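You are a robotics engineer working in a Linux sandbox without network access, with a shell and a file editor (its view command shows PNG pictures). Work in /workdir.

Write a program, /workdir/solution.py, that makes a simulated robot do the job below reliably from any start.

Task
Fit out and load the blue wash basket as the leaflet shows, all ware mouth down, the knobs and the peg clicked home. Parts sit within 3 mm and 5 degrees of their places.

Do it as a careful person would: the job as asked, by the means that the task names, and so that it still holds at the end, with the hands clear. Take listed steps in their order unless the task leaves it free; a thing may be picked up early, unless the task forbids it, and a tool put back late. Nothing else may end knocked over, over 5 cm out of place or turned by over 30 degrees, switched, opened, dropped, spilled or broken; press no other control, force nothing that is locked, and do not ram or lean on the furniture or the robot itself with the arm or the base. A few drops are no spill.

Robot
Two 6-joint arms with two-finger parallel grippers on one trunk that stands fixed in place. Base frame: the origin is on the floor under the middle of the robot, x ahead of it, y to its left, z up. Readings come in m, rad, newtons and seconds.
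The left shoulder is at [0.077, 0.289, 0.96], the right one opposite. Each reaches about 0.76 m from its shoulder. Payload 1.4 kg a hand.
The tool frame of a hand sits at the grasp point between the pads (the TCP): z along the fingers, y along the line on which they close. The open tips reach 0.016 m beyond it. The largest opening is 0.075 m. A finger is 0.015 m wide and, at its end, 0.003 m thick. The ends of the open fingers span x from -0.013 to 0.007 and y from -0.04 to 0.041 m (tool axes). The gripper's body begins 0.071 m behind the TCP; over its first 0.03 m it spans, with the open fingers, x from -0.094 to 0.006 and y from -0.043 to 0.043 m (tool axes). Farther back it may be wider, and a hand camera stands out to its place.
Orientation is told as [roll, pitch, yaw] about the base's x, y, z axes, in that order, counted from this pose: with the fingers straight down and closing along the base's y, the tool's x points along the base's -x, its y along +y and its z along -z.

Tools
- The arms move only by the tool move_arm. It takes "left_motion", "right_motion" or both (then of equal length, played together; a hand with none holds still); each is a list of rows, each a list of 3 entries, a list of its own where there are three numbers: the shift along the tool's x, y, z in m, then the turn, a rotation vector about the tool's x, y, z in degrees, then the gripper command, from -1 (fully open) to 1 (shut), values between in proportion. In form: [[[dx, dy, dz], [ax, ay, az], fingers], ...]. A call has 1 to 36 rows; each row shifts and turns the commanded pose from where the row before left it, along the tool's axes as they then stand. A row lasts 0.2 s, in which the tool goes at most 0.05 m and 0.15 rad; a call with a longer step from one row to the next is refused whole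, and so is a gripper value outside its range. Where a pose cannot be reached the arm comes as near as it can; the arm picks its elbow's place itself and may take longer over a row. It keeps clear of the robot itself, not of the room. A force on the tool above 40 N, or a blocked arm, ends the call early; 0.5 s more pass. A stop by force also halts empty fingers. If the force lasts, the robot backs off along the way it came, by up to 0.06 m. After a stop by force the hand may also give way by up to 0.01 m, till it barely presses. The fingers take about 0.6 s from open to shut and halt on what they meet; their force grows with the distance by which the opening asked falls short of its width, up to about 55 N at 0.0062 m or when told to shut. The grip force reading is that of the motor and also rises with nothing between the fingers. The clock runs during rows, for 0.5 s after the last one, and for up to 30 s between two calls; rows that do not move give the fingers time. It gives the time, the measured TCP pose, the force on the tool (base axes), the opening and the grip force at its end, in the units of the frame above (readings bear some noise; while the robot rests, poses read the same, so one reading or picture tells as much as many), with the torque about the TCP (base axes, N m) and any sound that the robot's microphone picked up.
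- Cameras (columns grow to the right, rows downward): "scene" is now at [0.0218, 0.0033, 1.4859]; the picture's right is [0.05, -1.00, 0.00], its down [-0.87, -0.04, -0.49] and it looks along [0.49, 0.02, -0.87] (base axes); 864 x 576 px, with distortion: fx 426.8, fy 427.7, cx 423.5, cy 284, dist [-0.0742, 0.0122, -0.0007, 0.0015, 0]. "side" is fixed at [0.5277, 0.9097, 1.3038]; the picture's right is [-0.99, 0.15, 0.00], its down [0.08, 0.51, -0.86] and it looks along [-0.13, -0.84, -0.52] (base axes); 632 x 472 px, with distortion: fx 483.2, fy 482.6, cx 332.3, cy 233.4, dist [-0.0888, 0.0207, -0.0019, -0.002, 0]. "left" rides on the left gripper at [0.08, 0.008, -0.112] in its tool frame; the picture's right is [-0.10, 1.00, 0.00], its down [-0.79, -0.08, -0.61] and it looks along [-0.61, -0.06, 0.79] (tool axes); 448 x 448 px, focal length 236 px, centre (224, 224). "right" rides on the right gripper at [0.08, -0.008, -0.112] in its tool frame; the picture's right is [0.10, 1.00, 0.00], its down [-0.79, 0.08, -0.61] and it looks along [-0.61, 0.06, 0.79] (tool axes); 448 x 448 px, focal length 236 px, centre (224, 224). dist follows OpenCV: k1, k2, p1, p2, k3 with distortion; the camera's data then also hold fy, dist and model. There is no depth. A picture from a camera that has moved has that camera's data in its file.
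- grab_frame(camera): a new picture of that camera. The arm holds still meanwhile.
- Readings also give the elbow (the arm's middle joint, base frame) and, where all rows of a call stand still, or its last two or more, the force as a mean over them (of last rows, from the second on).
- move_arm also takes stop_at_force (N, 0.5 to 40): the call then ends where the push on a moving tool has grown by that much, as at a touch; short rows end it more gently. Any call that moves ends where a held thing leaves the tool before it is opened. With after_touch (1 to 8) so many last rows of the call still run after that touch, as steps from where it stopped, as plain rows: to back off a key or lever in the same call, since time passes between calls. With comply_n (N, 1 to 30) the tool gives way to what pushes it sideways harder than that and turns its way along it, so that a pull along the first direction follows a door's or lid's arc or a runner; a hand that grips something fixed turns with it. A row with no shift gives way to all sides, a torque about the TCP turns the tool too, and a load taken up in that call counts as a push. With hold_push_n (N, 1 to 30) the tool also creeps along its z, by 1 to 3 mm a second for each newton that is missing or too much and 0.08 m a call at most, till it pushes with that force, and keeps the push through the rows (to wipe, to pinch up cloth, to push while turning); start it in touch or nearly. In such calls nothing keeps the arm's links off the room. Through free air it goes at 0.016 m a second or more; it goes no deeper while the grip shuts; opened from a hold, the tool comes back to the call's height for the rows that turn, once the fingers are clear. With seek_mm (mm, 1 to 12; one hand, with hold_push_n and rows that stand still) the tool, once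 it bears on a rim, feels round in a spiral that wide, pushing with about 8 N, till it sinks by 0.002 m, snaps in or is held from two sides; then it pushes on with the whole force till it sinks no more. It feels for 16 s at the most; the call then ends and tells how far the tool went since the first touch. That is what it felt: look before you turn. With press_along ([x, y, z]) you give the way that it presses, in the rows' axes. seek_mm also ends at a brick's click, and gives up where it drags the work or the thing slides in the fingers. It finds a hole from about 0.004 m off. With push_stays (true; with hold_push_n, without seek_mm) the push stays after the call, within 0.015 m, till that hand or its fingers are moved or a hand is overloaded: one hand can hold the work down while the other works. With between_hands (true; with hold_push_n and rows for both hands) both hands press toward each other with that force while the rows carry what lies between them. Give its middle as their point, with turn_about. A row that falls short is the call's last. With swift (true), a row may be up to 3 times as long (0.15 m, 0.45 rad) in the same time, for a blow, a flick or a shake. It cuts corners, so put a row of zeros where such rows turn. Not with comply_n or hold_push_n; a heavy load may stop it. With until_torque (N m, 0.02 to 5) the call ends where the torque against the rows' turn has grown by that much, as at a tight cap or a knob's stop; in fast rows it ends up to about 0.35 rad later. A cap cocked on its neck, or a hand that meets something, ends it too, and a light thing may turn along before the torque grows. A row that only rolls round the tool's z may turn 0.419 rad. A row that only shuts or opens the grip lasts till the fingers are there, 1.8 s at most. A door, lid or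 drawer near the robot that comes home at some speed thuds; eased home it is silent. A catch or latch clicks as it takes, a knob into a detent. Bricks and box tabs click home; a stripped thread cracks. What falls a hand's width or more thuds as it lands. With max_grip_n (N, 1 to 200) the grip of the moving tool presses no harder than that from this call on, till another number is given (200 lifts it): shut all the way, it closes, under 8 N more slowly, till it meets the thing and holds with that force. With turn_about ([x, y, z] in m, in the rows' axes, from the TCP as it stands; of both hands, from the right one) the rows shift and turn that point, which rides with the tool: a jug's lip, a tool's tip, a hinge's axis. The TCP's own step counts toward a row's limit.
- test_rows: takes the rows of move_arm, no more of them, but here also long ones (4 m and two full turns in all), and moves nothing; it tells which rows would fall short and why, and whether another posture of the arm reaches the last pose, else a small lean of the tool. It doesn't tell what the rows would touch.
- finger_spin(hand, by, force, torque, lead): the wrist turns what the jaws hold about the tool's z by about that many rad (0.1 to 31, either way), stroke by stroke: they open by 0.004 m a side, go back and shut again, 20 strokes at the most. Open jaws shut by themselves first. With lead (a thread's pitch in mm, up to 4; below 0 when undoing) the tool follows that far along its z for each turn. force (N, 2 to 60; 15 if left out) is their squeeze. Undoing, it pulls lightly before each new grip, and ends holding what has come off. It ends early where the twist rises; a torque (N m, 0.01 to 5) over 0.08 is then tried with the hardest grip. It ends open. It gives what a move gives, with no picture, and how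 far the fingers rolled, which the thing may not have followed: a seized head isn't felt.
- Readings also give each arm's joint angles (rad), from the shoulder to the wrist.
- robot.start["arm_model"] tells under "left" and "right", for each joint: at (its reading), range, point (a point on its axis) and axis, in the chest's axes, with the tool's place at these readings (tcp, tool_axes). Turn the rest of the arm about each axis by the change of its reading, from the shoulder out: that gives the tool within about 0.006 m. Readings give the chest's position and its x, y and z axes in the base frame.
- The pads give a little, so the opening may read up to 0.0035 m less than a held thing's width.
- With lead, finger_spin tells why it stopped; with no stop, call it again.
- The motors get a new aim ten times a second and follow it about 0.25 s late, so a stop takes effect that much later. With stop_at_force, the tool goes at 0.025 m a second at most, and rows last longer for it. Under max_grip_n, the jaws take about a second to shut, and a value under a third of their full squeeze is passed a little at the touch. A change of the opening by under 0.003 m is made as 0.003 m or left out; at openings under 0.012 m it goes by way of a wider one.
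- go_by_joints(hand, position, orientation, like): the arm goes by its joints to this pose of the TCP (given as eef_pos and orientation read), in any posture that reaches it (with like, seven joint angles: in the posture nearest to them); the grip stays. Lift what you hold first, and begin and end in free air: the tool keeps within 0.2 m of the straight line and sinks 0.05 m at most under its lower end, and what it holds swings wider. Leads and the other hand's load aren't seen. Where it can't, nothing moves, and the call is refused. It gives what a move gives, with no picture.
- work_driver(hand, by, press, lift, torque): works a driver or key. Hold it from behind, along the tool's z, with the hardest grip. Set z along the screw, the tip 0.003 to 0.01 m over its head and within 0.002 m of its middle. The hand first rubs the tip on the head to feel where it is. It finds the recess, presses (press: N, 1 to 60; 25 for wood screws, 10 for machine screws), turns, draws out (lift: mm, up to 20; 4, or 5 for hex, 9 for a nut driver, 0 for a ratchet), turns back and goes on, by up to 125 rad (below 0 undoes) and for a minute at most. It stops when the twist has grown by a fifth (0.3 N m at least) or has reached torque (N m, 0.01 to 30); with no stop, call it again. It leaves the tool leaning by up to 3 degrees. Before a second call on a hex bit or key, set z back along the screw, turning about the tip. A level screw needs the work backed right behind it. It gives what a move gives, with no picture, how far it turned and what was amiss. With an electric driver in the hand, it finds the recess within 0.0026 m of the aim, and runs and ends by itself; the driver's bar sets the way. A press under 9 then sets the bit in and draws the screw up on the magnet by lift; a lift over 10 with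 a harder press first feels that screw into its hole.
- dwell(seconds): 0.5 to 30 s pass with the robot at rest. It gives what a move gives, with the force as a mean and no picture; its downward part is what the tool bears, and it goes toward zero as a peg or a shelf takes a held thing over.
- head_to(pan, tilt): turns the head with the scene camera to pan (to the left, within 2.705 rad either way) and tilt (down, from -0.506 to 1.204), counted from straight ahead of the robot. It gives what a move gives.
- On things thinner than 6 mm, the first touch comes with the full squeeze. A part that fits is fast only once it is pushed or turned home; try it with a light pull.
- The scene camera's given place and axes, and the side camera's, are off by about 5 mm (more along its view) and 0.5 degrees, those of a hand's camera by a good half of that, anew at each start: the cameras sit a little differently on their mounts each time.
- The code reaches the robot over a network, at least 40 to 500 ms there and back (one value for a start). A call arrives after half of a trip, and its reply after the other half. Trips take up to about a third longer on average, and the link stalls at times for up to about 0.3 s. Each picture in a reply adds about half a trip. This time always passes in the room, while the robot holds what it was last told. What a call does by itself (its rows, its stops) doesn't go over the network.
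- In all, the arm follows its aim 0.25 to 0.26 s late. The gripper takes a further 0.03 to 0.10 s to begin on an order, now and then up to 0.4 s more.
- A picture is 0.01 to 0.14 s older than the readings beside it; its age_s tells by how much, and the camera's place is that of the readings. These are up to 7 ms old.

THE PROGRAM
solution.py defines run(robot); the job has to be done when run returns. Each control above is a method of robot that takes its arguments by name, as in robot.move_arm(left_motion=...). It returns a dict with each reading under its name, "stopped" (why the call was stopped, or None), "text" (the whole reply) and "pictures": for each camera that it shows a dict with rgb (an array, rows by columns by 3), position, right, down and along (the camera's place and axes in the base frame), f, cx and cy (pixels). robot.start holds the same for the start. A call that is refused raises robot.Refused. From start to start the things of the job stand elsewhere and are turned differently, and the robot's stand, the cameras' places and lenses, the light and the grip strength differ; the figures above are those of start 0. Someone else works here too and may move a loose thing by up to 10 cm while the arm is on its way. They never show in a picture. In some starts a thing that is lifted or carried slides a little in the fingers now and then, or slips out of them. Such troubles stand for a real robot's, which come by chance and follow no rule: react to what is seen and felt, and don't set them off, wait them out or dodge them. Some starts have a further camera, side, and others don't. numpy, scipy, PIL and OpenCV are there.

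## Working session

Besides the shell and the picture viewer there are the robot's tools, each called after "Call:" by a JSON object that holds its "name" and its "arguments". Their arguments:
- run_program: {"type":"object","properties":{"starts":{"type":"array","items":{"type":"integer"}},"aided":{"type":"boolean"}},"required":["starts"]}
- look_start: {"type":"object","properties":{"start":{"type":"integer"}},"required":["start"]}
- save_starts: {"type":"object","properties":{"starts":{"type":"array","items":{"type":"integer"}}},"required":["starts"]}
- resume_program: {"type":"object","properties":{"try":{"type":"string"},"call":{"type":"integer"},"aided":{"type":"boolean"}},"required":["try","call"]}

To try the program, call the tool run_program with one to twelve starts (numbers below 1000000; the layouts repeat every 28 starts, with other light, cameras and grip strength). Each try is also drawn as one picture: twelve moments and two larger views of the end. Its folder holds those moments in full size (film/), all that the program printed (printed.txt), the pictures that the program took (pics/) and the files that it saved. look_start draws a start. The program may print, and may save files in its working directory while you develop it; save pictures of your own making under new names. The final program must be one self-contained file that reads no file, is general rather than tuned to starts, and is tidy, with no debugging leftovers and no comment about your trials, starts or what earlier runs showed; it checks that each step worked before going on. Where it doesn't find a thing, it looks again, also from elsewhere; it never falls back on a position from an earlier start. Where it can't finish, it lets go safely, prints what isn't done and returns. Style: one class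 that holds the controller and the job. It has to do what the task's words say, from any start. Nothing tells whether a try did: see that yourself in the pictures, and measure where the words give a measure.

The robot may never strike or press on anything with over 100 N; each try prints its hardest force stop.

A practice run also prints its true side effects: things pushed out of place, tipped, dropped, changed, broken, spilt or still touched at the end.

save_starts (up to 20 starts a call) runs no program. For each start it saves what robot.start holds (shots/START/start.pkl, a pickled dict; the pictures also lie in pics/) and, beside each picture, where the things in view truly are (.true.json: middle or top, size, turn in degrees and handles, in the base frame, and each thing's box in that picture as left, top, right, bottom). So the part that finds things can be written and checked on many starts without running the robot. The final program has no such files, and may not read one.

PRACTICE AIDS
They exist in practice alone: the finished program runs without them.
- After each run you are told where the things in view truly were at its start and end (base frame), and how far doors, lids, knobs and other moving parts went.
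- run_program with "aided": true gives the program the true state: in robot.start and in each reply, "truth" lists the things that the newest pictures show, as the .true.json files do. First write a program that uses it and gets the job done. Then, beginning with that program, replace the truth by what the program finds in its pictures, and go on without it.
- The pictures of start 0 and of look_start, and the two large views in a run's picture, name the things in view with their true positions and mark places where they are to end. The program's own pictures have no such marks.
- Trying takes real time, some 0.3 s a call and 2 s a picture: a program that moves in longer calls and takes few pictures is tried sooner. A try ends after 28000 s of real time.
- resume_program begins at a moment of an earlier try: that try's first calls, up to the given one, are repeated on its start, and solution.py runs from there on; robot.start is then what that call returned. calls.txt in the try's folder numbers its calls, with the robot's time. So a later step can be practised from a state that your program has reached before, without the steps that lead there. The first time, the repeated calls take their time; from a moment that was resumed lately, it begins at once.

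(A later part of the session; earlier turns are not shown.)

```bash
cd /workdir && cat src/a_*.py src/b_*.py src/c_*.py
```

```text
"""Fits out and loads the wash basket: peg, dividers, ware mouth down, hold-down grid and lock knobs."""
from contextlib import suppress
from itertools import chain, count, islice, product
from types import SimpleNamespace as Record

import cv2
import numpy as np
from scipy.spatial.transform import Rotation

# ---------------------------------------------------------------- poses

TABLE = 0.74
UP = np.array([0.0, 0.0, 1.0])
FINGERS_DOWN = np.diag([-1.0, 1.0, -1.0])
SIDE = {"left": 1, "right": -1}
OTHER = {"left": "right", "right": "left"}
rad = np.radians


def rx(a):
    return np.array([[1, 0, 0], [0, np.cos(a), -np.sin(a)], [0, np.sin(a), np.cos(a)]])


def ry(a):
    return np.array([[np.cos(a), 0, np.sin(a)], [0, 1, 0], [-np.sin(a), 0, np.cos(a)]])


def rz(a):
    return np.array([[np.cos(a), -np.sin(a), 0], [np.sin(a), np.cos(a), 0], [0, 0, 1]])


def pose(place=(0, 0, 0), turn=None):
    T = np.eye(4)
    T[:3, 3] = place
    if turn is not None:
        T[:3, :3] = turn
    return T


def inv(T):
    return pose(-T[:3, :3].T @ T[:3, 3], T[:3, :3].T)


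def apply(T, points):
    return np.asarray(points) @ T[:3, :3].T + T[:3, 3]


def shifted(T, by):
    return pose(T[:3, 3] + by, T[:3, :3])


def to_pose(x):
    return pose(x[:3], cv2.Rodrigues(np.array(x[3:], float))[0])


def to_vector(T):
    return np.r_[T[:3, 3], Rotation.from_matrix(T[:3, :3]).as_rotvec()]


def yaw_of(T):
    return np.arctan2(T[1, 0], T[0, 0])


def wrap(a, period=2 * np.pi):
    return (a + period / 2) % period - period / 2


def unit(v):
    return v / (np.linalg.norm(v, axis=-1, keepdims=True) + 1e-12)


def tool_axes(yaw, tilt=0.0):
    """Tool axes with the fingers down; a positive tilt lowers the camera's side."""
    return rz(yaw) @ ry(-tilt) @ FINGERS_DOWN


def level_path(a, b):
    """Poses that slide and turn from a to b on the table, in small steps."""
    shift, turn = (b - a)[:3, 3], wrap(yaw_of(b) - yaw_of(a))
    n = int(max(np.linalg.norm(shift) / 0.012, abs(turn) / 0.07) + 0.8)
    return [pose(a[:3, 3] + shift * (i + 1) / n, rz(yaw_of(a) + turn * (i + 1) / n)) for i in range(n)]


def spread_out(points, gap):
    kept = []
    for point in points:
        if all(np.linalg.norm(point - other) > gap for other in kept):
            kept.append(point)
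    return kept


# ---------------------------------------------------------------- arm kinematics

JOINT_LOW = np.array([-2.5, -1.53, 0.3, -1.535, 0.035, -2.059])
JOINT_HIGH = np.array([2.5, 2.059, 3.05, 1.535, 3.1, 2.059])
UPPER_ARM, FOREARM, WRIST = 0.264, np.array([0.245, 0, 0.06]), 0.074
WRIST_TO_TCP = np.array([-0.044, 0, -0.1663])


def links(hand, q):
    """The places of shoulder, elbow, wrist and wrist pivot, and the tool's pose."""
    s = SIDE[hand]
    plane = rz(-s * q[0])
    shoulder = np.array([0.06, 0.3 * s, 0.96]) + plane @ [0.02, 0, 0]
    elbow = shoulder + plane @ ry(q[1]) @ [0, 0, UPPER_ARM]
    wrist = elbow + plane @ ry(q[1] + q[2] - np.pi / 2) @ FOREARM
    turn = plane @ ry(q[1] + q[2] + q[3] - np.pi)
    pivot = wrist - WRIST * turn[:, 2]
    turn = turn @ rx(s * (q[4] - np.pi / 2)) @ rz(s * q[5])
    return shoulder, elbow, wrist, pivot, pose(pivot + turn @ WRIST_TO_TCP, turn @ FINGERS_DOWN)


def forward(hand, q):
    return links(hand, q)[-1]


def joint_path(a, b, step=0.085):
    """Joint angles from a to b, by that many rad a row at the most, easing out and in."""
    most = np.abs((b - a) * [1, 1, 0.8, 0.7, 0.7, 0.65]).max()
    n = int(most / step) + 1
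    return [a + (b - a) * share for share in [0.3 / n, *np.arange(1, n) / n, 1 - 0.3 / n, 1]] if most > 0.002 else [b]


def inverse(hand, T):
    """The six joint angles for a tool pose, or None when it is out of reach."""
    s = SIDE[hand]
    turn = T[:3, :3] @ FINGERS_DOWN
    w = T[:3, 3] - turn @ WRIST_TO_TCP - [0.06, 0.3 * s, 0.96]
    azimuth = np.arctan2(w[1], w[0])
    M = rz(-azimuth) @ turn
    pitch = np.arctan2(M[0, 2], M[2, 2])
    r, z = np.hypot(w[0], w[1]) - 0.02 + WRIST * np.sin(pitch), w[2] + WRIST * np.cos(pitch)
    fore = np.linalg.norm(FOREARM)
    cosine = (r * r + z * z - UPPER_ARM**2 - fore**2) / (2 * UPPER_ARM * fore)
    if abs(cosine) > 1:
        return None
    bend = np.arccos(cosine)
    shoulder = np.arctan2(r, z) - np.arctan2(fore * np.sin(bend), UPPER_ARM + fore * cosine)
    elbow = bend + np.arctan2(FOREARM[2], FOREARM[0])
    return np.array([-s * azimuth, shoulder, elbow, pitch + np.pi - shoulder - elbow,
                     np.pi / 2 - s * np.arcsin(np.clip(M[1, 2], -1, 1)), s * np.arctan2(M[1, 0], M[1, 1])])


# ---------------------------------------------------------------- shapes
# A box is (x0, x1, y0, y1, z0, z1), a round is (x, y, z0, z1, r0, r1) and an
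# edge point is (place, tangent, outward direction), all in the thing's frame.


def line_edges(a, b, outward, n):
    a, b = np.array(a, float), np.array(b, float)
    t = (np.arange(n)[:, None] + 0.5) / n
    return np.c_[a + t * (b - a), np.tile(unit(b - a), (n, 1)), np.tile(outward, (n, 1))]


def frame_edges(x0, x1, y0, y1, z, nx, ny, sign=1):
    return np.vstack([line_edges([x0, y0, z], [x1, y0, z], [0, -sign, 0], nx),
                      line_edges([x0, y1, z], [x1, y1, z], [0, sign, 0], nx),
                      line_edges([x0, y0, z], [x0, y1, z], [-sign, 0, 0], ny),
                      line_edges([x1, y0, z], [x1, y1, z], [sign, 0, 0], ny)])


def circle(n):
    a = np.arange(n) * 2 * np.pi / n
    return np.c_[np.cos(a), np.sin(a), 0 * a]


def box_corners(b):
    return np.array([[x, y, z] for x in b[:2] for y in b[2:4] for z in b[4:]], float)


def round_corners(r, n=40):
    return np.vstack([circle(n) * r[4] + [r[0], r[1], r[2]], circle(n) * r[5] + [r[0], r[1], r[3]]])


def shape(colour, boxes=(), rounds=(), hulls=None, edges=()):
    if hulls is None:
        hulls = [box_corners(b) for b in boxes] + [round_corners(r) for r in rounds]
    return Record(colour=colour, boxes=np.array(boxes, float).reshape(-1, 6), hulls=hulls,
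                  rounds=np.array(rounds, float).reshape(-1, 6), edges=np.vstack([np.zeros((0, 9)), *edges]),
                  size=np.abs(np.vstack(hulls)).max(0) + 0.02)


def surface(form):
    """Points all over a shape."""
    boxes = [list(product(*(np.linspace(a, b, int((b - a) / 0.022) + 2) for a, b in zip(box[::2], box[1::2]))))
             for box in form.boxes]
    return np.vstack(boxes + [round_corners(r, 8) for r in form.rounds])


def hidden(eye, points, solids):
    """Which of the points cannot be seen from the eye because one of the (shape, pose) is between."""
    out = np.zeros(len(points), bool)
    for form, T in solids:
        p = apply(inv(T), points)
        d = apply(inv(T), eye) - p + 1e-9
        near = 0.001 / np.linalg.norm(d, axis=1)
        for b in form.boxes:
            t0, t1 = (b[0::2] - p) / d, (b[1::2] - p) / d
            out |= np.minimum(np.maximum(t0, t1).min(1), 1) > np.maximum(np.minimum(t0, t1).max(1), 0) + near
        for x, y, z0, z1, r0, r1 in form.rounds:
            t0, t1, o = (z0 - p[:, 2]) / d[:, 2], (z1 - p[:, 2]) / d[:, 2], p[:, :2] - [x, y]
            a = (d[:, :2] ** 2).sum(1)
            mid = -(o * d[:, :2]).sum(1) / a
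            half = np.sqrt(np.maximum(mid**2 - ((o * o).sum(1) - max(r0, r1) ** 2) / a, 0))
            out |= (np.minimum(np.minimum(np.maximum(t0, t1), mid + half), 1)
                    > np.maximum(np.maximum(np.minimum(t0, t1), mid - half), 0) + near)
    return out


def gaps(spheres, solids):
    """For each set of spheres (x, y, z, radius), how far it stays from the solids."""
    return (distance(spheres[..., :3].reshape(-1, 3), solids).reshape(spheres.shape[:2]) - spheres[..., 3]).min(1)


def sphere_gaps(spheres, others):
    """For each set of spheres, how far it stays from the other spheres."""
    apart = np.linalg.norm(spheres[:, :, None, :3] - others[:, :3], axis=-1)
    return (apart - spheres[:, :, None, 3] - others[:, 3]).min((1, 2))


def distance(points, solids):
    """The distance of each point from the nearest of the (shape, pose), up to 0.1 m; negative inside."""
    out = np.full(len(points), 0.1)
    for form, T in solids:
        p = apply(inv(T), points)
        near = np.flatnonzero((np.abs(p) < form.size + 0.06).all(1))
        p, least = p[near], out[near]
        for b in form.boxes:
            d = np.maximum(b[0::2] - p, p - b[1::2])
            least = np.minimum(least, np.linalg.norm(np.maximum(d, 0), axis=1) + np.minimum(d.max(1), 0))
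        for x, y, z0, z1, r0, r1 in form.rounds:
            side = np.hypot(p[:, 0] - x, p[:, 1] - y) - np.interp(p[:, 2], [z0, z1], [r0, r1])
            end = np.maximum(z0 - p[:, 2], p[:, 2] - z1)
            least = np.minimum(least, np.hypot(np.maximum(side, 0), np.maximum(end, 0))
                               + np.minimum(np.maximum(side, end), 0))
        out[near] = least
    return out



# ---------------------------------------------------------------- the hand

CAMERA_IN_TOOL = {
    hand: pose([0.0801, 0.0079 * s, -0.1119 - 0.0007 * s], Rotation.from_matrix(
        [[-0.0976 * s, -0.7871, -0.6091], [0.9952, -0.0772 * s, -0.0597 * s], [0, -0.612, 0.7908]]).as_matrix())
    for hand, s in SIDE.items()}
FULL_OPENING = 0.075
PAD = np.array([-0.0005, 0, 0.009])
# Sections of a finger from the tip up: z, x of the back edge, x of the front edge, thickness.
FINGER = [(0.0169, 0.0035, 0.0036, 0.0034), (0.007, -0.0126, 0.0055, 0.0037), (-0.003, -0.0213, 0.0055, 0.0055),
          (-0.013, -0.0292, 0.0055, 0.0074), (-0.03, -0.043, 0.0055, 0.0148), (-0.061, -0.0716, 0.0055, 0.0275)]


def finger_hulls(opening):
    sections = []
    for z, back, front, thickness in FINGER:
        gap = 0.04 * max(0, 0.007 - z)
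        sections.append(np.array([[back, gap, z], [front, thickness, z], [min(front, 0.004), gap, z]]))
    return [(np.vstack(pair) + [0, opening / 2, 0]) * [1, s, 1]
            for s in (1, -1) for pair in zip(sections, sections[1:])]


FINGER_LEVELS = np.arange(0.016, -0.06, -0.0033)
FINGER_SPHERES = 8 * len(FINGER_LEVELS)


def hand_spheres(hand, opening):
    """Spheres (x, y, z, radius) that stand for the fingers, the gripper's body and the camera."""
    table = np.array(FINGER[::-1])
    sections = zip(FINGER_LEVELS, *(np.interp(FINGER_LEVELS, table[:, 0], table[:, i]) for i in (1, 2, 3)))
    spheres = [(x, s * (opening / 2 + y), z, 0.001) for z, back, front, thickness in sections for s in (1, -1)
               for x in (back, front) for y in (0.001, thickness)]
    spheres += [(x, y, -0.083, 0.016) for x in (-0.082, -0.044, -0.006) for y in (-0.032, 0, 0.032)]
    spheres += [(-0.044, 0, z, 0.036) for z in (-0.115, -0.15, -0.18)]
    spheres += [(x, 0, -0.125, 0.015) for x in (0.01, 0.035, 0.06)] + [(0.088, 0.008 * SIDE[hand], -0.128, 0.018)]
    return np.array(spheres)


def hand_shape(opening):
    """Boxes that stand for the hand where it blocks a view."""
    fingers = [(back, 0.0055, *sorted((s * opening / 2, s * (opening / 2 + thickness))), z0, z1) for s in (1, -1)
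               for z0, z1, back, thickness in ((-0.003, 0.014, -0.012, 0.004), (-0.03, -0.003, -0.034, 0.01),
                                               (-0.071, -0.03, -0.062, 0.022))]
    return shape("dark", fingers + [(-0.094, 0.006, -0.043, 0.043, -0.22, -0.071), (0, 0.105, -0.026, 0.026, -0.145, -0.11)])


def arm_spheres(hand, q):
    """Spheres round the wrist's motors and the forearm, in the base frame."""
    _, elbow, wrist, pivot, T = links(hand, q)
    outward = rz(-SIDE[hand] * q[5]).T @ [1, 0, 0] @ (T[:3, :3] @ FINGERS_DOWN).T
    return np.array([[*wrist, 0.05], [*(wrist + elbow) / 2, 0.055], [*(pivot + 0.06 * outward), 0.04],
                     [*(pivot + 0.06 * outward + 0.6 * (wrist - pivot)), 0.04]])


# ---------------------------------------------------------------- the things
# The basket's frame lies on the table under its middle, x toward a handle, the socket at -y.

FLOOR, RIM, HANDLE_TOP, STUD_TOP = 0.0075, 0.0455, 0.0785, 0.099
INNER, OUTER, POST, HOLE_PITCH = 0.0975, 0.1015, 0.1115, 0.01322
WALLS = [(INNER, OUTER, -OUTER, OUTER, 0, RIM), (-OUTER, -INNER, -OUTER, OUTER, 0, RIM),
         (-OUTER, OUTER, INNER, OUTER, 0, RIM), (-OUTER, OUTER, -OUTER, -INNER, 0, RIM)]
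HANDLES = [(0.1017, 0.1213, -0.04, 0.04, 0, HANDLE_TOP), (-0.1213, -0.1017, -0.04, 0.04, 0, HANDLE_TOP)]
BASKET = shape(
    "blue", WALLS + HANDLES + [(-INNER, INNER, -INNER, INNER, 0, FLOOR)],
    [(POST, 0, 0, STUD_TOP, 0.004, 0.004), (-POST, 0, 0, STUD_TOP, 0.004, 0.004), (0, -POST, 0, RIM, 0.01, 0.01)],
    [box_corners(b) for b in HANDLES + [(-OUTER, OUTER, -OUTER, OUTER, 0.0035, RIM)]],
    [frame_edges(x - 0.0038, x + 0.0038, y - 0.0038, y + 0.0038, FLOOR, 1, 1, -1)
     for x in np.arange(-7, 8) * HOLE_PITCH for y in np.arange(-7, 8) * HOLE_PITCH])
BASKET_TOP_EDGES = np.vstack([frame_edges(-OUTER, OUTER, -OUTER, OUTER, RIM, 40, 40),
                              frame_edges(-INNER, INNER, -INNER, INNER, RIM, 40, 40, -1)]
                             + [frame_edges(*b[:4], HANDLE_TOP, 5, 16) for b in HANDLES])
BASKET_BOUNDS, BASKET_SURROUNDS = (
    shape("blue", [np.add(box, margin * np.array([-1, 1, -1, 1, 0, 0.6])) for box in HANDLES + [(*(-OUTER, OUTER) * 2, 0, RIM)]])
    for margin in (0.004, 0.045))
BASKET_FOOT = np.vstack([frame_edges(*b[:4], 0.004, n, n)[:, :3] for b, n in zip([(-OUTER, OUTER) * 2] + HANDLES, (16, 5, 5))]
                        + [box_corners((-OUTER, OUTER, -OUTER, OUTER, 0.004, 0.004)), 0.01 * circle(8) + [0, -POST, 0.004]])

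# The trays' frames lie on the table under the middle of the ware and of the dividers.
TRAY_TOP, WARE_PITCH = 0.008, 0.083
WARE_TRAY = shape("white", [(-0.198, 0.126, -0.126, 0.126, 0, TRAY_TOP)])
RACK_TRAY = shape("white", [(-0.073, 0.256, -0.13, 0.13, 0, TRAY_TOP)])
HOLDER_PLACE, HOLDER_TOP = [-0.164, -0.085, 0], 0.023
PEG_HOLDER = shape("white", rounds=[(0, 0, 0, HOLDER_TOP, 0.01, 0.01)])
RAILS = shape("white", [(-0.06, 0.06, y - 0.008, y + 0.008, 0, 0.02) for y in (-0.073, 0.073)])

# Room that the hands keep out of: the table, the robot's stand and, from the ware tray, the leaflet and the wall.
TABLE_TOP = (shape("grey", [(0, 2, -2, 2, 0, TABLE)]), np.eye(4))
STAND = (shape("grey", [(-0.4, 0.2, -0.6, 0.6, 0, 0.905)]), np.eye(4))
BACKDROP = shape("grey", [(0.135, 0.5, -0.15, 0.45, 0, 0.3), (-0.6, 0.5, -0.6, -0.33, 0, 0.8)])

# A part's frame lies in its middle (the peg's in the middle of its head), z up as it is to end.
CELL = 0.065


def turned_shape(colour, heights, radii, middle):
    return shape(colour, rounds=[(0, 0, z0 - middle, z1 - middle, r0, r1)
                                 for z0, z1, r0, r1 in zip(heights, heights[1:], radii, radii[1:])])


def divider_shape(colour, slots):
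    """A plate with two slots in its upper (slots = 1) or lower edge."""
    def plate(corners):
        return np.array([[x, y, z * slots] for x, z in corners for y in (-0.0015, 0.0015)])

    hulls = [plate([(-0.095, -0.019), (0.095, -0.019), (0.097, -0.017), (-0.097, -0.017), (0.097, 0), (-0.097, 0)])]
    for a, b in ((-0.097, -0.0347), (-0.0305, 0.0305), (0.0347, 0.097)):
        hulls.append(plate([(a, -0.01), (b, -0.01), (a, 0.014), (b, 0.014), (a + 0.0025, 0.019), (b - 0.0025, 0.019)]))
    return shape(colour, [(-0.097, 0.097, -0.0015, 0.0015, -0.019, 0.019)], hulls=hulls)


GRID_PITCH, GRID_FACE, GRID_SEAT = np.array([0.0195, 0.0214]), -0.008, 0.08
GRID_HOLES = [frame_edges(x - 0.0072, x + 0.0072, y - 0.0081, y + 0.0081, GRID_FACE, 2, 2, -1)
              for x in np.arange(-4.5, 5) * GRID_PITCH[0] for y in np.arange(-3.5, 4) * GRID_PITCH[1]]
GRID_BORDER = [line_edges([a * x0, b * y0, GRID_FACE], [a * x1, b * y1, GRID_FACE], [a * ox, b * oy, 0], n)
               for a in (1, -1) for b in (1, -1)
               for x0, y0, x1, y1, ox, oy, n in ((0, 0.088, 0.1, 0.088, 0, 1, 16), (0.1, 0.035, 0.1, 0.088, 1, 0, 9),
                                                 (0.1, 0.035, 0.1225, 0.035, 0, 1, 5),
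                                                 (0.1225, 0, 0.1225, 0.035, 1, 0, 8))]
GRID_SHAPE = shape("grey", [(-0.1, 0.1, -0.088, 0.088, -0.013, GRID_FACE), (-0.1225, 0.1225, -0.035, 0.035, -0.013, GRID_FACE),
                            (-0.03, 0.03, -0.006, 0.006, GRID_FACE, 0.013)], edges=GRID_HOLES + GRID_BORDER)


def grasp(height, tilt, along=0.0, yaw=0.0):
    """The tool's pose in a part's frame, with the pads at that height and so far along it toward the camera."""
    return pose(turn=rz(yaw)) @ pose([-along, 0, height], tool_axes(0, rad(tilt))) @ pose(-PAD)


def grip_tilt(G):
    """The tilt in degrees of a grasp across a part's axis; not a number for one along it."""
    return np.degrees(np.arctan2(-G[2, 0], -G[2, 2])) if abs(G[2, 1]) < 0.5 else np.nan


def make_kind(name, form, grip_at, width, squeeze, entry, places, turn=0.0):
    """A sort of part: where and how hard it is gripped, and how far above its place it starts to engage."""
    corners, is_round = np.vstack(form.hulls), len(form.rounds) > 0
    if is_round:
        tilts = [-150, -135, -120, -105, -90, -75, -60, -52, -46, -40, -30, -20, -10, 0,
                 10, 18, 25, 31, 36, 40, 43, 46, 52, 56, 60, 64, 75, 90, 105, 120, 135, 150]
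        grasps = [(grasp(grip_at * np.sign(90 - abs(tilt)), tilt), width) for tilt in tilts]
        if name == "peg":
            grasps = [(G if abs(tilt) < 30 else grasp(0, tilt) @ pose([0, 0, -0.003]), width)
                      for tilt, (G, _) in zip(tilts, grasps)]
        low, high = corners[:, 2].min(), corners[:, 2].max()
        grasps += [(pose([0, 0, (low + high) / 2], rx(s * np.pi / 2)) @ grasp(0, 0), high - low) for s in (1, -1)]
    else:
        along = 0.02 if width < 0.005 else 0.0
        grasps = [(grasp(grip_at, tilt, along), width) for tilt in (-10, 0, 10, 18, 25, 31, 36, 40)]
        if form is GRID_SHAPE:
            grasps += [(grasp(grip_at, tilt, yaw=np.pi / 2), 0.06) for tilt in (0, 10, 18, 25, 31, 36, 40)]
        else:
            grasps += [(pose([x, 0, 0], rx(np.pi / 2)) @ grasp(height, tilt, yaw=yaw), 0.038) for x in (-0.055, 0.055)
                       for yaw in (0, np.pi) for height, tilt in ((0.0007, -27), (0.0022, -14), (0.0034, 0), (0.0043, 25))]
    below = -corners[:, 2].min()
    feet = np.array([[x, 0, -below] for x in ([0] if is_round else corners[:, 0].max() * np.array([-1, 1]))])
    spins = np.array([pose(turn=rz(rad(a))) for a in range(0, 360, 10 if is_round else 180)])
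    leans = [ry(share * np.arctan2(corners[:, 0].max(), below)) for share in (-0.56, -0.3, 0, 0.3, 0.56)]
    leaning = np.array([spin @ pose((-(corners @ lean[2]).min() - below) * UP, lean) for lean in leans for spin in spins])
    return Record(name=name, form=form, corners=corners, below=below, feet=feet, surface=surface(form), round=is_round,
                  grasps=grasps, spins=spins, leaning=leaning, leeway=0.011 if width < 0.025 else 0.014, squeeze=squeeze,
                  entry=entry, places=[pose([x, y, z + below], rz(turn)) for x, y, z in places])


def ware_row(y):
    return [(x, y, FLOOR) for x in (-CELL, 0, CELL)]


PEG = make_kind("peg", turned_shape("purple", [0, 0.0015, 0.013, 0.0131, 0.028, 0.031],
                                    [0.0026, 0.0038, 0.0038, 0.01, 0.01, 0.008], 0.022),
                0.002, 0.02, 40, 0.013, [(0, -POST, RIM - 0.013)])
LOWER = make_kind("lower divider", divider_shape("orange", 1), 0.009, 0.003, 20, 0.038,
                  [(0, CELL / 2, FLOOR), (0, -CELL / 2, FLOOR)])
UPPER = make_kind("upper divider", divider_shape("yellow", -1), 0.009, 0.003, 20, 0.038,
                  [(-CELL / 2, 0, FLOOR), (CELL / 2, 0, FLOOR)], np.pi / 2)
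SAUCE_POT = make_kind("sauce pot", turned_shape("steel", [0, 0.003, 0.0595, 0.062], [0.0265, 0.0249, 0.0202, 0.019], 0.031),
                      0.018, 0.042, 14, 0.038, ware_row(CELL))
TASTING_CUP = make_kind("tasting cup", turned_shape("red", [0, 0.064, 0.066], [0.0254, 0.0186, 0.0175], 0.033),
                        0.019, 0.039, 12, 0.038, ware_row(0))
MILK_POT = make_kind("milk pot", turned_shape("green", [0, 0.008, 0.02, 0.04, 0.0573, 0.061],
                                              [0.025, 0.022, 0.0234, 0.0233, 0.0224, 0.0197], 0.0305),
                     0.017, 0.044, 14, 0.038, ware_row(-CELL))
GRID = make_kind("grid", GRID_SHAPE, 0.003, 0.012, 45, STUD_TOP - GRID_SEAT, [(0, 0, GRID_SEAT)])
KNOB = make_kind("knob", turned_shape("dark", [0, 0.015, 0.018, 0.02], [0.0114, 0.0114, 0.0104, 0.006], 0.01),
                 0.0025, 0.022, 45, STUD_TOP - GRID_SEAT - 0.005, [(x, 0, GRID_SEAT + 0.005) for x in (-POST, POST)])
WARE, DIVIDERS, PUSH_FITS = (SAUCE_POT, TASTING_CUP, MILK_POT), (LOWER, UPPER), (PEG, KNOB)
STEPS = (PEG, *DIVIDERS, *WARE, GRID, KNOB)


# Ways to take hold of the basket, by a wall or by the end of a handle, each with the opening that it needs.
BASKET_GRASPS = [(pose(turn=rz(side * np.pi / 2)) @ pose([along * s, out, 0], rz(way)) @ grasp(height, tilt, 0.007), opening)
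                 for sides, along, out, height, opening in ((range(4), 0.066, INNER + 0.002, RIM - 0.013, 0.021),
                                                            ((1, 3), 0.034, POST, HANDLE_TOP - 0.01, 0.033))
                 for side, s, way, tilt in product(sides, (1, -1), (0, np.pi), (0, 15, 30))]

def stroke_point(slope):
    """Where the peg's head is, from the holder's top, when its pin slopes so much toward the holder and touches it."""
    height = min(PEG.below * np.cos(max(slope, 0)) - 0.008, 0.014)
    return np.array([-0.0137 - (PEG.below * np.sin(slope) if slope > 0 else height * np.tan(slope)), 0, height])


# The tilts of a grasp in which a peg or knob is pushed home: from, to and best.
PUSH_TILTS, BEST_TILT = (-1, 26), 15
```

```bash
cd /workdir && cat src/f_*.py src/g_*.py
```

```text
# ---------------------------------------------------------------- controller and job

FRICTION = rad([0.15, 0.85, 0.5, 0.4, 0.33, 0.35])
BACKLASH = rad([0.15, 0.04, 0.04, 0.03, 0.04, 0.1])
STIFFNESS = np.array([80, 80, 80, 11, 10, 10])
ARM_SPREAD = np.r_[rad([0.6, 0.6, 1.0, 3.0, 1.8, 2.2]), 0.012, 0.006, 0.004]
LOOK_NOISE, NO_DOUBT = doubt(0.0007, rad(0.15)), np.zeros((6, 6))
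HOVER, ARM_GAP, BLOCKED = 0.05, 0.055, 100
POKES = np.vstack([np.zeros((2, 2)), 0.002 * circle(6)[:, :2], 0.004 * circle(10)[:, :2]])
PARKED = {hand: pose([0.22, 0.39 * s, 1.1], tool_axes(rad(30 * s), rad(30))) for hand, s in SIDE.items()}


class BasketLoader:
    """Drives both arms, keeps track of every part, and does the leaflet's steps in their order."""

    def __init__(self, robot):
        self.robot, self.reply = robot, robot.start
        self.arms = {}
        for hand in SIDE:
            read = self.read_pose(hand)
            self.arms[hand] = Record(
                command=read, q=inverse(hand, read), lag=np.array([-FRICTION, FRICTION]), play=np.zeros(6),
                synced=False, crowded=False, grip=-1.0, mount=CAMERA_IN_TOOL[hand], mounts=[], local=np.eye(4),
                looks=0, watching=None)
        # The filter's state: each arm's joint offsets and shift, then the basket's x, y and turn.
        self.state = np.zeros(21)
        self.covariance = np.diag(np.r_[ARM_SPREAD, ARM_SPREAD, 0.002, 0.002, 0.006] ** 2)
        self.parts, self.trays, self.fixtures, self.bounds, self.mirages = [], [], [], [STAND], []
        self.numbers, self.clicks, self.basket_misses, self.arranged = count(), 0, 0, None

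    # ------------------------------------------------------------ where things are

    def read_pose(self, hand):
        turn = Rotation.from_euler("xyz", self.reply[hand + "_orientation"]).as_matrix()
        return pose(self.reply[hand + "_eef_pos"], turn @ FINGERS_DOWN)

    def errors(self, hand, state=None):
        own = (self.state if state is None else state)[0 if hand == "left" else 9:]
        return own[:6], own[6:9]

    def modelled_pose(self, hand, q, state=None):
        offsets, shift = self.errors(hand, state)
        return shifted(forward(hand, q - self.arms[hand].play + offsets), shift)

    def tool(self, hand):
        arm = self.arms[hand]
        return self.modelled_pose(hand, arm.q) @ arm.local

    def joints(self, hand, T):
        """The joint angles, as they would read, that put the tool truly at T; None when out of reach."""
        offsets, shift = self.errors(hand)
        q = inverse(hand, shifted(T @ inv(self.arms[hand].local), -shift))
        return None if q is None else q - offsets

    def opening(self, hand):
        return self.reply[hand + "_grip_width"]

    def basket(self, state=None):
        x, y, turn = (self.state if state is None else state)[18:]
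        return pose([x, y, TABLE], rz(turn))

    def frame(self, name):
        """A part's pose is kept in the frame of what carries it: the table, the basket or a hand."""
        return np.eye(4) if name == "table" else self.basket() if name == "basket" else self.tool(name)

    def pose_of(self, part):
        return self.frame(part.frame) @ part.T

    def over_basket(self, point):
        return np.abs(apply(inv(self.basket()), point)[:2]).max() < POST + 0.006

    def set_pose(self, part, T, frame=None):
        part.frame = frame or ("basket" if self.over_basket(T[:3, 3]) else "table")
        part.T = inv(self.frame(part.frame)) @ T

    def held(self, hand):
        return next((part for part in self.parts if part.frame == hand), None)

    def things(self, *but):
        return [(part.kind.form, self.pose_of(part)) for part in self.parts if part not in but]

    def loose_things(self, *but):
        return [(part.kind.form, part.T) for part in self.parts if part.frame == "table" and part not in but]

    def standing(self, *but):
        """All that stands on the table or the trays."""
        return self.fixtures + [(BASKET, self.basket())] + self.things(*but)

    def obstacles(self, *but):
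        return [TABLE_TOP] + self.bounds + self.trays + self.standing(*but)

    def support(self, point):
        """The height of the table, a tray or the basket's floor under the point."""
        probe = np.array([[*point[:2], TABLE + 0.004]])
        return TABLE + TRAY_TOP * (not self.trays or distance(probe, self.trays + [(BASKET, self.basket())])[0] < 0)

    # ------------------------------------------------------------ moving

    def take_joints(self, hand, q):
        arm = self.arms[hand]
        if q is not None:
            arm.play, arm.q = np.clip(arm.play + q - arm.q, -BACKLASH, BACKLASH), q

    def take_reply(self, reply):
        heard = reply["text"].lower().partition("heard")[2]
        self.reply, self.clicks = reply, self.clicks + ("snap" in heard or "click" in heard)
        for hand in SIDE:
            self.take_joints(hand, inverse(hand, self.read_pose(hand)))

    def sync(self, hand):
        """Gives the arm an absolute aim where it stands, so that its commanded pose is known."""
        arm, place = self.arms[hand], self.read_pose(hand)
        with suppress(self.robot.Refused):
            self.take_reply(self.robot.go_by_joints(
                hand=hand, position=self.reply[hand + "_eef_pos"], orientation=self.reply[hand + "_orientation"],
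                like=self.reply[hand + "_joint angles"]))
            arm.command, arm.synced = place, True

    def send(self, hand, commands, **options):
        """Plays a list of commanded poses, one or more rows each. Tells whether all were played."""
        arm, rows, last = self.arms[hand], [], self.arms[hand].command
        for T in commands:
            step = to_vector(inv(last) @ T)
            n = int(max(np.linalg.norm(step[:3]) / 0.048, np.linalg.norm(step[3:]) / 0.145)) + 1
            for i in range(n):
                shift = to_pose(step * i / n)[:3, :3].T @ step[:3] / n
                rows.append([shift.tolist(), np.degrees(step[3:] / n).tolist(), float(arm.grip)])
            last = T
        for i in range(0, len(rows), 36):
            self.take_reply(self.robot.move_arm(**{hand + "_motion": rows[i:i + 36]}, **options))
            arm.crowded = "the other arm" in self.reply["text"]
            if self.reply["stopped"] or "out of reach" in self.reply["text"]:
                arm.command, arm.synced = self.read_pose(hand), False
                if self.reply["stopped"]:
                    self.arms[OTHER[hand]].synced = False
                else:
                    self.sync(hand)
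                return False
        arm.command = last
        return True

    def make_way(self, hand):
        """Parks the other hand if it has just kept this one from moving. Tells whether it did."""
        crowded = self.arms[hand].crowded and not self.held(OTHER[hand])
        if crowded:
            self.park(OTHER[hand])
        return crowded

    def drive(self, hand, path, rest=1, free=True):
        """Follows a path of joint angles, leading each joint by its friction, which it learns in free air."""
        arm = self.arms[hand]
        start, before = arm.q, arm.q - arm.play
        aim = inverse(hand, arm.command)
        aim, way, commands = start.copy() if aim is None else aim, np.zeros(6), []
        for q in path:
            moves = np.abs(q - before) > rad(0.04)
            way[moves] = np.sign(q - before)[moves]
            before = np.where(moves, q, before)
            aim = np.where(way == 0, aim, q + way * BACKLASH + np.where(way > 0, arm.lag[1], arm.lag[0]))
            commands.append(forward(hand, np.clip(aim, JOINT_LOW, JOINT_HIGH)))
        played = self.send(hand, commands + commands[-1:] * rest)
        if played and free and arm.synced and np.linalg.norm(self.reply[hand + "_wrist_force"]) < 4:
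            for j in np.flatnonzero(way):
                side, gain = int(way[j] > 0), 0.35 if abs(arm.q[j] - start[j]) < rad(6) else 0.15
                change = gain * np.clip(aim[j] - arm.q[j] - arm.lag[side, j], -FRICTION[j], FRICTION[j])
                arm.lag[side, j] += change
                arm.lag[1 - side, j] += 0.4 * change
            arm.lag = np.clip(arm.lag, [-2 * FRICTION, -0.2 * FRICTION], [0.2 * FRICTION, 2 * FRICTION])
        return played

    def glide(self, hand, T, speed=0.012, **options):
        """Moves the tool straight to T, by speed metres a row, easing in at the end."""
        now = self.tool(hand)
        step = to_vector(inv(now) @ T)
        n = int(max(np.linalg.norm(step[:3]) / speed, np.linalg.norm(step[3:]) / (6 * speed)) + 0.8)
        shares = [*np.arange(1, n) / n, 1 - 0.3 / n, 1] if n else [1]
        path = [self.joints(hand, now @ to_pose(step * share)) for share in shares]
        if any(q is None for q in path) or np.minimum(path[-1] - JOINT_LOW, JOINT_HIGH - path[-1]).min() < 0:
            return False
        return self.drive(hand, path, **options) or self.make_way(hand) and self.drive(hand, path[-2:], **options)

    def settle(self, hand, T, points, within):
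        """Glides to T, and again till these points of the tool lie that near to where they belong."""
        for _ in range(4):
            if not self.glide(hand, T):
                return False
            off = np.linalg.norm((apply(self.tool(hand), points) - apply(T, points))[:, :2], axis=1).max()
            if off < within:
                break
        return off < within + 0.004

    def creep(self, hand, T, point):
        """Lets the tool down to T in small steps, steering a point of it back onto its plumb line after each.

        It stops early where the tool no longer follows, because it rests on something.
        """
        arm, behind = self.arms[hand], 0
        for _ in range(16):
            tool = self.tool(hand)
            off = apply(T, point) - apply(tool, point)
            if off[2] > -0.0005 or behind > 0.0024:
                break
            turn, pivot = rz(0.6 * yaw_of(T @ inv(tool))), apply(arm.command, point)
            down = 0.002 if np.linalg.norm(off[:2]) < 0.0009 else 0.0012
            if not self.send(hand, [pose(pivot + [*0.7 * off[:2], -down], turn) @ shifted(arm.command, -pivot)] * 2):
                return False
            behind = max(0, behind + down + (self.tool(hand) - tool)[2, 3])
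        return True

    def push(self, hand, poses, point, forces):
        """Leads the tool through the poses, a row each, while a point of it bears on something with those forces."""
        path = []
        for T, force in zip(poses, forces):
            q = self.joints(hand, T)
            if q is None:
                return False
            places = np.array([apply(forward(hand, q + 1e-4 * e), point) for e in np.eye(7, 6)])
            path.append(q + (places[:6] - places[6]) @ force / 1e-4 / STIFFNESS)
        return self.drive(hand, path, free=False)

    def press(self, hand, T, point, forces):
        return self.push(hand, [T] * len(forces), point, np.outer(forces, -UP))

    def route(self, hand, T):
        """The joint path to T that goes up as far as the things on the way need, across, and down."""
        arm, part = self.arms[hand], self.held(hand)
        ends, goal, routes = (self.tool(hand), T), self.joints(hand, T), []
        for level in np.arange(min(end[2, 3] for end in ends), 1.14, 0.02):
            vias = [self.raised(hand, end, level - end[2, 3]) if level > end[2, 3] else end for end in ends]
            vias = [None if via is None else self.joints(hand, via) for via in vias]
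            if goal is None or any(q is None for q in vias):
                continue
            across = [self.modelled_pose(hand, q) for q in [vias[0]] + joint_path(*vias)]
            spheres = self.spheres(hand, across, self.opening(hand), part)
            room, apart = gaps(spheres, self.obstacles(part)).min(), sphere_gaps(spheres, self.other_arm(hand)).min()
            routes.append(Record(room=min(room, 0.018), apart=apart, path=(
                joint_path(arm.q, vias[0], 0.07) + joint_path(*vias) + joint_path(vias[1], goal, 0.06))))
            if room >= 0.018:
                break
        return max(routes, key=lambda route: route.room, default=None)

    def travel(self, hand, T):
        """Goes to T through free air, after the other hand has made way if it has to and can."""
        arm, parking = self.arms[hand], T is PARKED[hand]
        arm.local, arm.watching = np.eye(4), None
        for _ in range(2):
            if not arm.synced:
                self.sync(hand)
            route = self.route(hand, T)
            if route is None:
                return False
            if route.apart < ARM_GAP and not parking:
                if self.held(OTHER[hand]):
                    return False
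                self.park(OTHER[hand])
            if self.drive(hand, route.path):
                return True
            if parking or not self.make_way(hand):
                break
        return False

    def park(self, hand):
        for _ in range(2):
            if np.linalg.norm(self.tool(hand)[:3, 3] - PARKED[hand][:3, 3]) > 0.05:
                self.travel(hand, PARKED[hand])

    def set_fingers(self, hand, opening, **options):
        arm = self.arms[hand]
        grip, arm.grip = arm.grip, np.clip(1 - 2 * opening / FULL_OPENING, -1, 1)
        if options or grip != arm.grip:
            self.send(hand, [arm.command], **options)

    # ------------------------------------------------------------ planning

    def posture_cost(self, hand, T):
        """How awkward the arm's posture is with the tool at T; infinite when it cannot be had."""
        q = self.joints(hand, T)
        if q is None:
            return np.inf
        margins = np.minimum(q - JOINT_LOW, JOINT_HIGH - q)
        if margins.min() < 0.06 or q[2] < 0.44:
            return np.inf
        return (3 * max(0, 1 - margins.min() / 0.3) ** 2 + 3 * max(0, (0.9 - q[2]) / 0.4) ** 2
                + 0.25 * q[5] ** 2 + 0.6 * (q[4] - np.pi / 2) ** 2)

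    def raised(self, hand, T, height, slant=0.8):
        """T lifted by that height and drawn toward the shoulder as far as the reach needs, or None."""
        inward = unit(np.array([0.06 - T[0, 3], 0.3 * SIDE[hand] - T[1, 3], 0]))
        for pull in np.arange(0, slant * height + 1e-6, 0.003):
            lifted = shifted(T, height * UP + pull * inward)
            if self.posture_cost(hand, lifted) < np.inf:
                return lifted
        return None

    def spheres(self, hand, poses, opening, part=None):
        """For each tool pose, spheres that stand for the hand, the wrist and the part that the hand holds."""
        own, (offsets, shift), spheres = hand_spheres(hand, opening), self.errors(hand), []
        if part:
            own = np.vstack([own, np.c_[apply(part.T, part.kind.surface), np.zeros(len(part.kind.surface))]])
        for T in poses:
            q = self.joints(hand, T)
            arm = np.zeros((4, 4)) if q is None else arm_spheres(hand, q + offsets) + [*shift, 0]
            spheres.append(np.vstack([np.c_[apply(T, own[:, :3]), own[:, 3]], arm]))
        return np.array(spheres)

    def other_arm(self, hand):
        other = OTHER[hand]
        return self.spheres(other, [self.tool(other)], self.opening(other))[0]

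    def holds(self, hand, part, T, way, slant, leaning=False):
        """The cost of the best way to hold the part at T with a (grasp, width), and that way's spin.

        The hand comes from above, with at most that slant. A way in which it would touch something costs over BLOCKED.
        With leaning, the part may lean as far as still lets it right itself when it is let go.
        """
        kind, (G, width), ways = part.kind, way, []
        spins = kind.leaning if leaning else kind.spins
        tools = T @ spins @ G
        roll = 0.17 + abs(T[2, 2]) * np.hypot(*T[:2, 2]) if kind.round else 0.8
        usable = (tools[:, 2, 2] < -0.4) & (np.abs(tools[:, 2, 1]) < roll)
        for spin, tool in zip(spins[usable], tools[usable]):
            lean = np.arccos(min(1, -tool[2, 2]))
            cost = self.posture_cost(hand, tool) + (lean / rad(27 + 23 * slant)) ** 2 + 3 * tool[2, 1] ** 2
            top = self.raised(hand, tool, HOVER, slant) if cost < np.inf else None
            if top is not None:
                cost += 0.3 * self.posture_cost(hand, top) + 6 * max(0, tool[2, 0] - 0.15) + 18 * (1 - spin[2, 2])
                ways.append((cost, spin, tool, top))
        if not ways:
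            return np.inf, None
        solids = self.bounds + self.standing(part)
        parked = self.spheres(OTHER[hand], [PARKED[OTHER[hand]]], FULL_OPENING)[0, FINGER_SPHERES:]
        poses = [X for _, _, tool, top in ways for X in (tool, shifted(tool, (top - tool)[:3, 3] / 2))]
        spheres = self.spheres(hand, poses, width + kind.leeway)
        room, spare, above = (gaps(spheres, group).reshape(-1, 2).min(1)
                              for group in (solids, self.loose_things(part), [TABLE_TOP] + self.trays))
        apart = sphere_gaps(spheres[1::2, FINGER_SPHERES:] + [0, 0, 0.04, 0], parked) - ARM_GAP
        body = gaps(spheres[::2, FINGER_SPHERES:], [TABLE_TOP, (kind.form, T)] + self.trays + solids)
        room = np.min([room, spare - 0.003, body - 0.003, apart], axis=0)
        costs = ([way[0] for way in ways] + 5 * np.maximum(0, 1 - room / 0.012) ** 2
                 + 4 * np.maximum(0, 0.5 - above / 0.004) + 20 * (room < 0) + BLOCKED * ((room < -0.003) | (above < -0.006)))
        return costs.min(), ways[costs.argmin()][1]

    def stroke(self, hand, held):
        """The cost and the tool's poses of the best sweep against the holder that swings a peg, held so, into line.

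        An arm that has to reach across to the holder sags too much for it.
        """
        tilt, top, choices = grip_tilt(inv(held)), self.fixtures[0][1][:3, 3] + HOLDER_TOP * UP, []
        for lean in range(10, 51, 8) if SIDE[hand] * top[1] > -0.05 else ():
            first, last = tilt - lean, max(BEST_TILT - lean, -22)
            if last + 5 < first <= 56:
                arc = [stroke_point(slope) for slope in rad(np.linspace(first, last, 9))]
                sweep = np.array([pose(head, tool_axes(np.pi, rad(lean))) @ pose(-held[:3, 3])
                                  for head in [arc[0] + [-0.008, 0, 0], arc[0] + [-0.003, 0, 0]] + arc])
                cost = abs(lean - BEST_TILT) / 25 + (max(0, first) / 36) ** 3
                for path in (pose(top, rz(heading)) @ sweep for heading in rad(np.arange(0, 360, 15))):
                    choices.append((cost + self.posture_cost(hand, path[0]), path))
        solids, best = self.obstacles(*self.of_kind(PEG)), (np.inf, None)
        for cost, path in sorted(choices, key=lambda choice: choice[0]):
            if cost >= best[0]:
                break
            poses = [shifted(path[0], 0.03 * UP), path[0], path[-1], path[-1] @ pose([0.012, 0, 0])]
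            if sum(self.posture_cost(hand, T) for T in poses) < np.inf:
                spheres = self.spheres(hand, poses[:3], 0.02)
                cost += 5 * max(0, 1 - gaps(spheres, self.loose_things(*self.of_kind(PEG))).min() / 0.025) ** 2
                if cost < best[0] and gaps(spheres, solids).min() > 0.005:
                    best = (cost, path)
        return best

    def meeting(self, hand, part, held, place):
        """The cost of passing on a divider that is held so by its edges, its pose for that and the other hand's grasp."""
        other, choices = OTHER[hand], []
        grasps = [(self.holds(other, part, self.basket() @ place, (G, width), 0.05)[0], spin @ G)
                  for G, width in part.kind.grasps if width < 0.01 for spin in part.kind.spins]
        for x, y, yaw, roll in product((0.34, 0.42, 0.5), (-0.1, 0, 0.1), rad(np.arange(0, 360, 20)),
                                       rad([-60, -45, -30, 30, 45, 60])):
            T = pose([x, y, 0.92], rz(yaw) @ rx(roll))
            cost = self.posture_cost(hand, T @ inv(held))
            for later, G in grasps if cost < 5 and (T @ inv(held))[2, 2] < -0.4 else ():
                reach = [self.posture_cost(other, T @ G @ pose(-back * UP)) for back in (0, 0.11)]
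                choices.append((cost + 0.5 * later + np.mean(reach), T, G))
        solids, best = self.obstacles(part), (BLOCKED / 2, None, None)
        for cost, T, G in sorted(choices, key=lambda choice: choice[0]):
            if cost < best[0]:
                giver, taker = self.spheres(hand, [T @ inv(held)], 0.05), self.spheres(other, [T @ G], 0.03)
                fingers, bodies = (sphere_gaps(taker[:, start:], giver[0, start:])[0] for start in (0, FINGER_SPHERES))
                cost += 100 * max(0, 0.035 - fingers) + 100 * max(0, 0.07 - bodies)
                if cost < best[0] and fingers > 0.01 and min(gaps(giver, solids), gaps(taker, solids))[0] > 0.02:
                    best = (cost, T, G)
        return best

    def endings(self, part, place):
        """For each hand and grasp, the cost of seating the part with it, as holds gives it."""
        ways = []
        for hand, (G, width) in product(SIDE, part.kind.grasps):
            if part.kind in DIVIDERS and width > 0.01:
                cost, T, _ = self.meeting(hand, part, inv(G), place) if part.fallen else (np.inf, None, None)
                ways.append((np.inf if T is None else 5 + cost + grip_tilt(pose(turn=rx(-np.pi / 2)) @ G) / 10, None))
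            elif part.kind not in PUSH_FITS or PUSH_TILTS[0] < grip_tilt(G) < PUSH_TILTS[1]:
                ways.append(self.holds(hand, part, self.basket() @ place, (G, width), 0.05))
            elif part.kind is PEG:
                ways.append((max(self.stroke(hand, pose(turn=ry(slip)) @ inv(G))[0] for slip in (-0.08, 0.08)) + 2, None))
            else:
                ways.append((np.inf, None))
        return ways

    def stages(self, part, lying):
        """Free places where the part can be stood or laid down, to be taken up again in another way."""
        kind, now = part.kind, self.pose_of(part)
        leans = rad([90, 118] if now[2, 2] < -0.5 else [90])
        turns = [rz(a) @ ry(lean) for a in rad(np.arange(0, 360, 30)) for lean in leans] if lying else [np.eye(3)]
        if not kind.round:
            return []
        if kind is PEG:
            return [self.basket() @ pose([x, y, FLOOR + resting_height(kind, turn)], turn)
                    for x, y in ((0, 0), (0.03, -0.02), (0, 0.03)) for turn in turns]
        solids, places = self.obstacles(part), []
        if kind in WARE and now[2, 2] > 0.8:
            cells = [self.basket() @ pose([x, y, FLOOR + kind.below]) for x in (-CELL, 0, CELL) for y in (-CELL, 0, CELL)]
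            places = [T for T in cells if distance(T[None, :3, 3], self.things(part))[0] > 0.027]
        size, spots = np.linalg.norm(kind.corners[:, :2 if now[2, 2] > 0.8 else 3], axis=1).max(), []
        for x in np.arange(-0.205, 0.1, 0.02):
            for y in np.arange(-0.09, 0.5, 0.02):
                middle = apply(self.trays[0][1], [x, y, 0])
                middle[2] = self.support(middle)
                ring = middle + circle(12) * (size + 0.008)
                room = distance(np.vstack([ring + 0.011 * UP, ring + 0.03 * UP, ring - 0.004 * UP]), solids).reshape(3, -1)
                if (room[:2].min() > 0.0105 and room[2].max() < 0 and np.linalg.norm((middle - now[:3, 3])[:2]) > 0.02
                        and not self.over_basket(middle)):
                    spots.append(middle)
        between, near = (spread_out(sorted(spots, key=lambda p: np.hypot(p[0] - 0.33, p[1] - y)), 0.05)[:5]
                         for y in (0, np.copysign(0.3, now[1, 3])))
        for spot in spread_out(between + near, 0.03):
            places += [pose(spot + resting_height(kind, turn) * UP, turn) for turn in turns]
        return places

    def may_lean(self, part, stage):
        """Tells whether a fallen part may be stood up at the stage by letting it go aslant."""
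        return part.fallen and stage[2, 2] > 0.9

    def plan(self, parts, place):
        """The cheapest next move that brings one of the parts to the place, at once or by way of a stage."""
        def table(part, T, slant=0.05, leaning=False, after=None):
            ways = enumerate(product(SIDE, kind.grasps))
            return [self.holds(hand, part, T, G, slant, leaning) if after is None or after[way][0] < BLOCKED
                    else (np.inf, None) for way, (hand, G) in ways]

        def leg(begin, end):
            costs = [a[0] + b[0] for a, b in zip(begin, end)]
            return min(costs), int(np.argmin(costs))

        kind, moves = parts[0].kind, []
        for part in parts:
            upright = self.pose_of(part)[2, 2]
            part.fallen, askew = upright < 0.8, upright < 0.975 and kind in (*WARE, KNOB)
            begin = [(cost + 3 * part.tried.count(way), spin) for way, (cost, spin)
                     in enumerate(table(part, self.pose_of(part), 0.05 if part.frame == "basket" else 0.35))]
            end = self.endings(part, place)
            cost, way = leg(begin, end)
            moves.append((cost + 25 * askew, way, part, begin, end, None))
        _, _, part, begin, end, _ = min(moves, key=lambda move: min(way[0] for way in move[3]))
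        for lying, bar in ((True, 25),) if kind is PEG else ((False, 7), (True, BLOCKED if part.fallen else np.inf)):
            if min(move[0] for move in moves) <= bar or part.stagings > 4:
                break
            if lying and kind is not PEG:
                end = [(20 if 50 < grip_tilt(G) < 80 else np.inf, None) for _, (G, _) in product(SIDE, kind.grasps)]
            for T in self.stages(part, lying):
                cost, way = leg(begin, table(part, T, leaning=self.may_lean(part, T), after=begin))
                if cost < min(BLOCKED, *(move[0] for move in moves)):
                    moves.append((cost + leg(table(part, T, after=end), end)[0] + 2, way, part, begin, end, T))
        cost, way, part, begin, _, stage = min(moves, key=lambda move: move[0])
        if cost > BLOCKED:
            return None
        G, width = kind.grasps[way % len(kind.grasps)]
        return Record(part=part, hand=list(SIDE)[way // len(kind.grasps)], grip=begin[way][1] @ G, width=width, way=way,
                      target=Record(frame="basket", T=place, place=place) if stage is None else self.stage_at(stage),
                      spin=np.eye(4), cost=cost)

    def stage_at(self, T):
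        stage = Record(place=None)
        self.set_pose(stage, T)
        return stage
```

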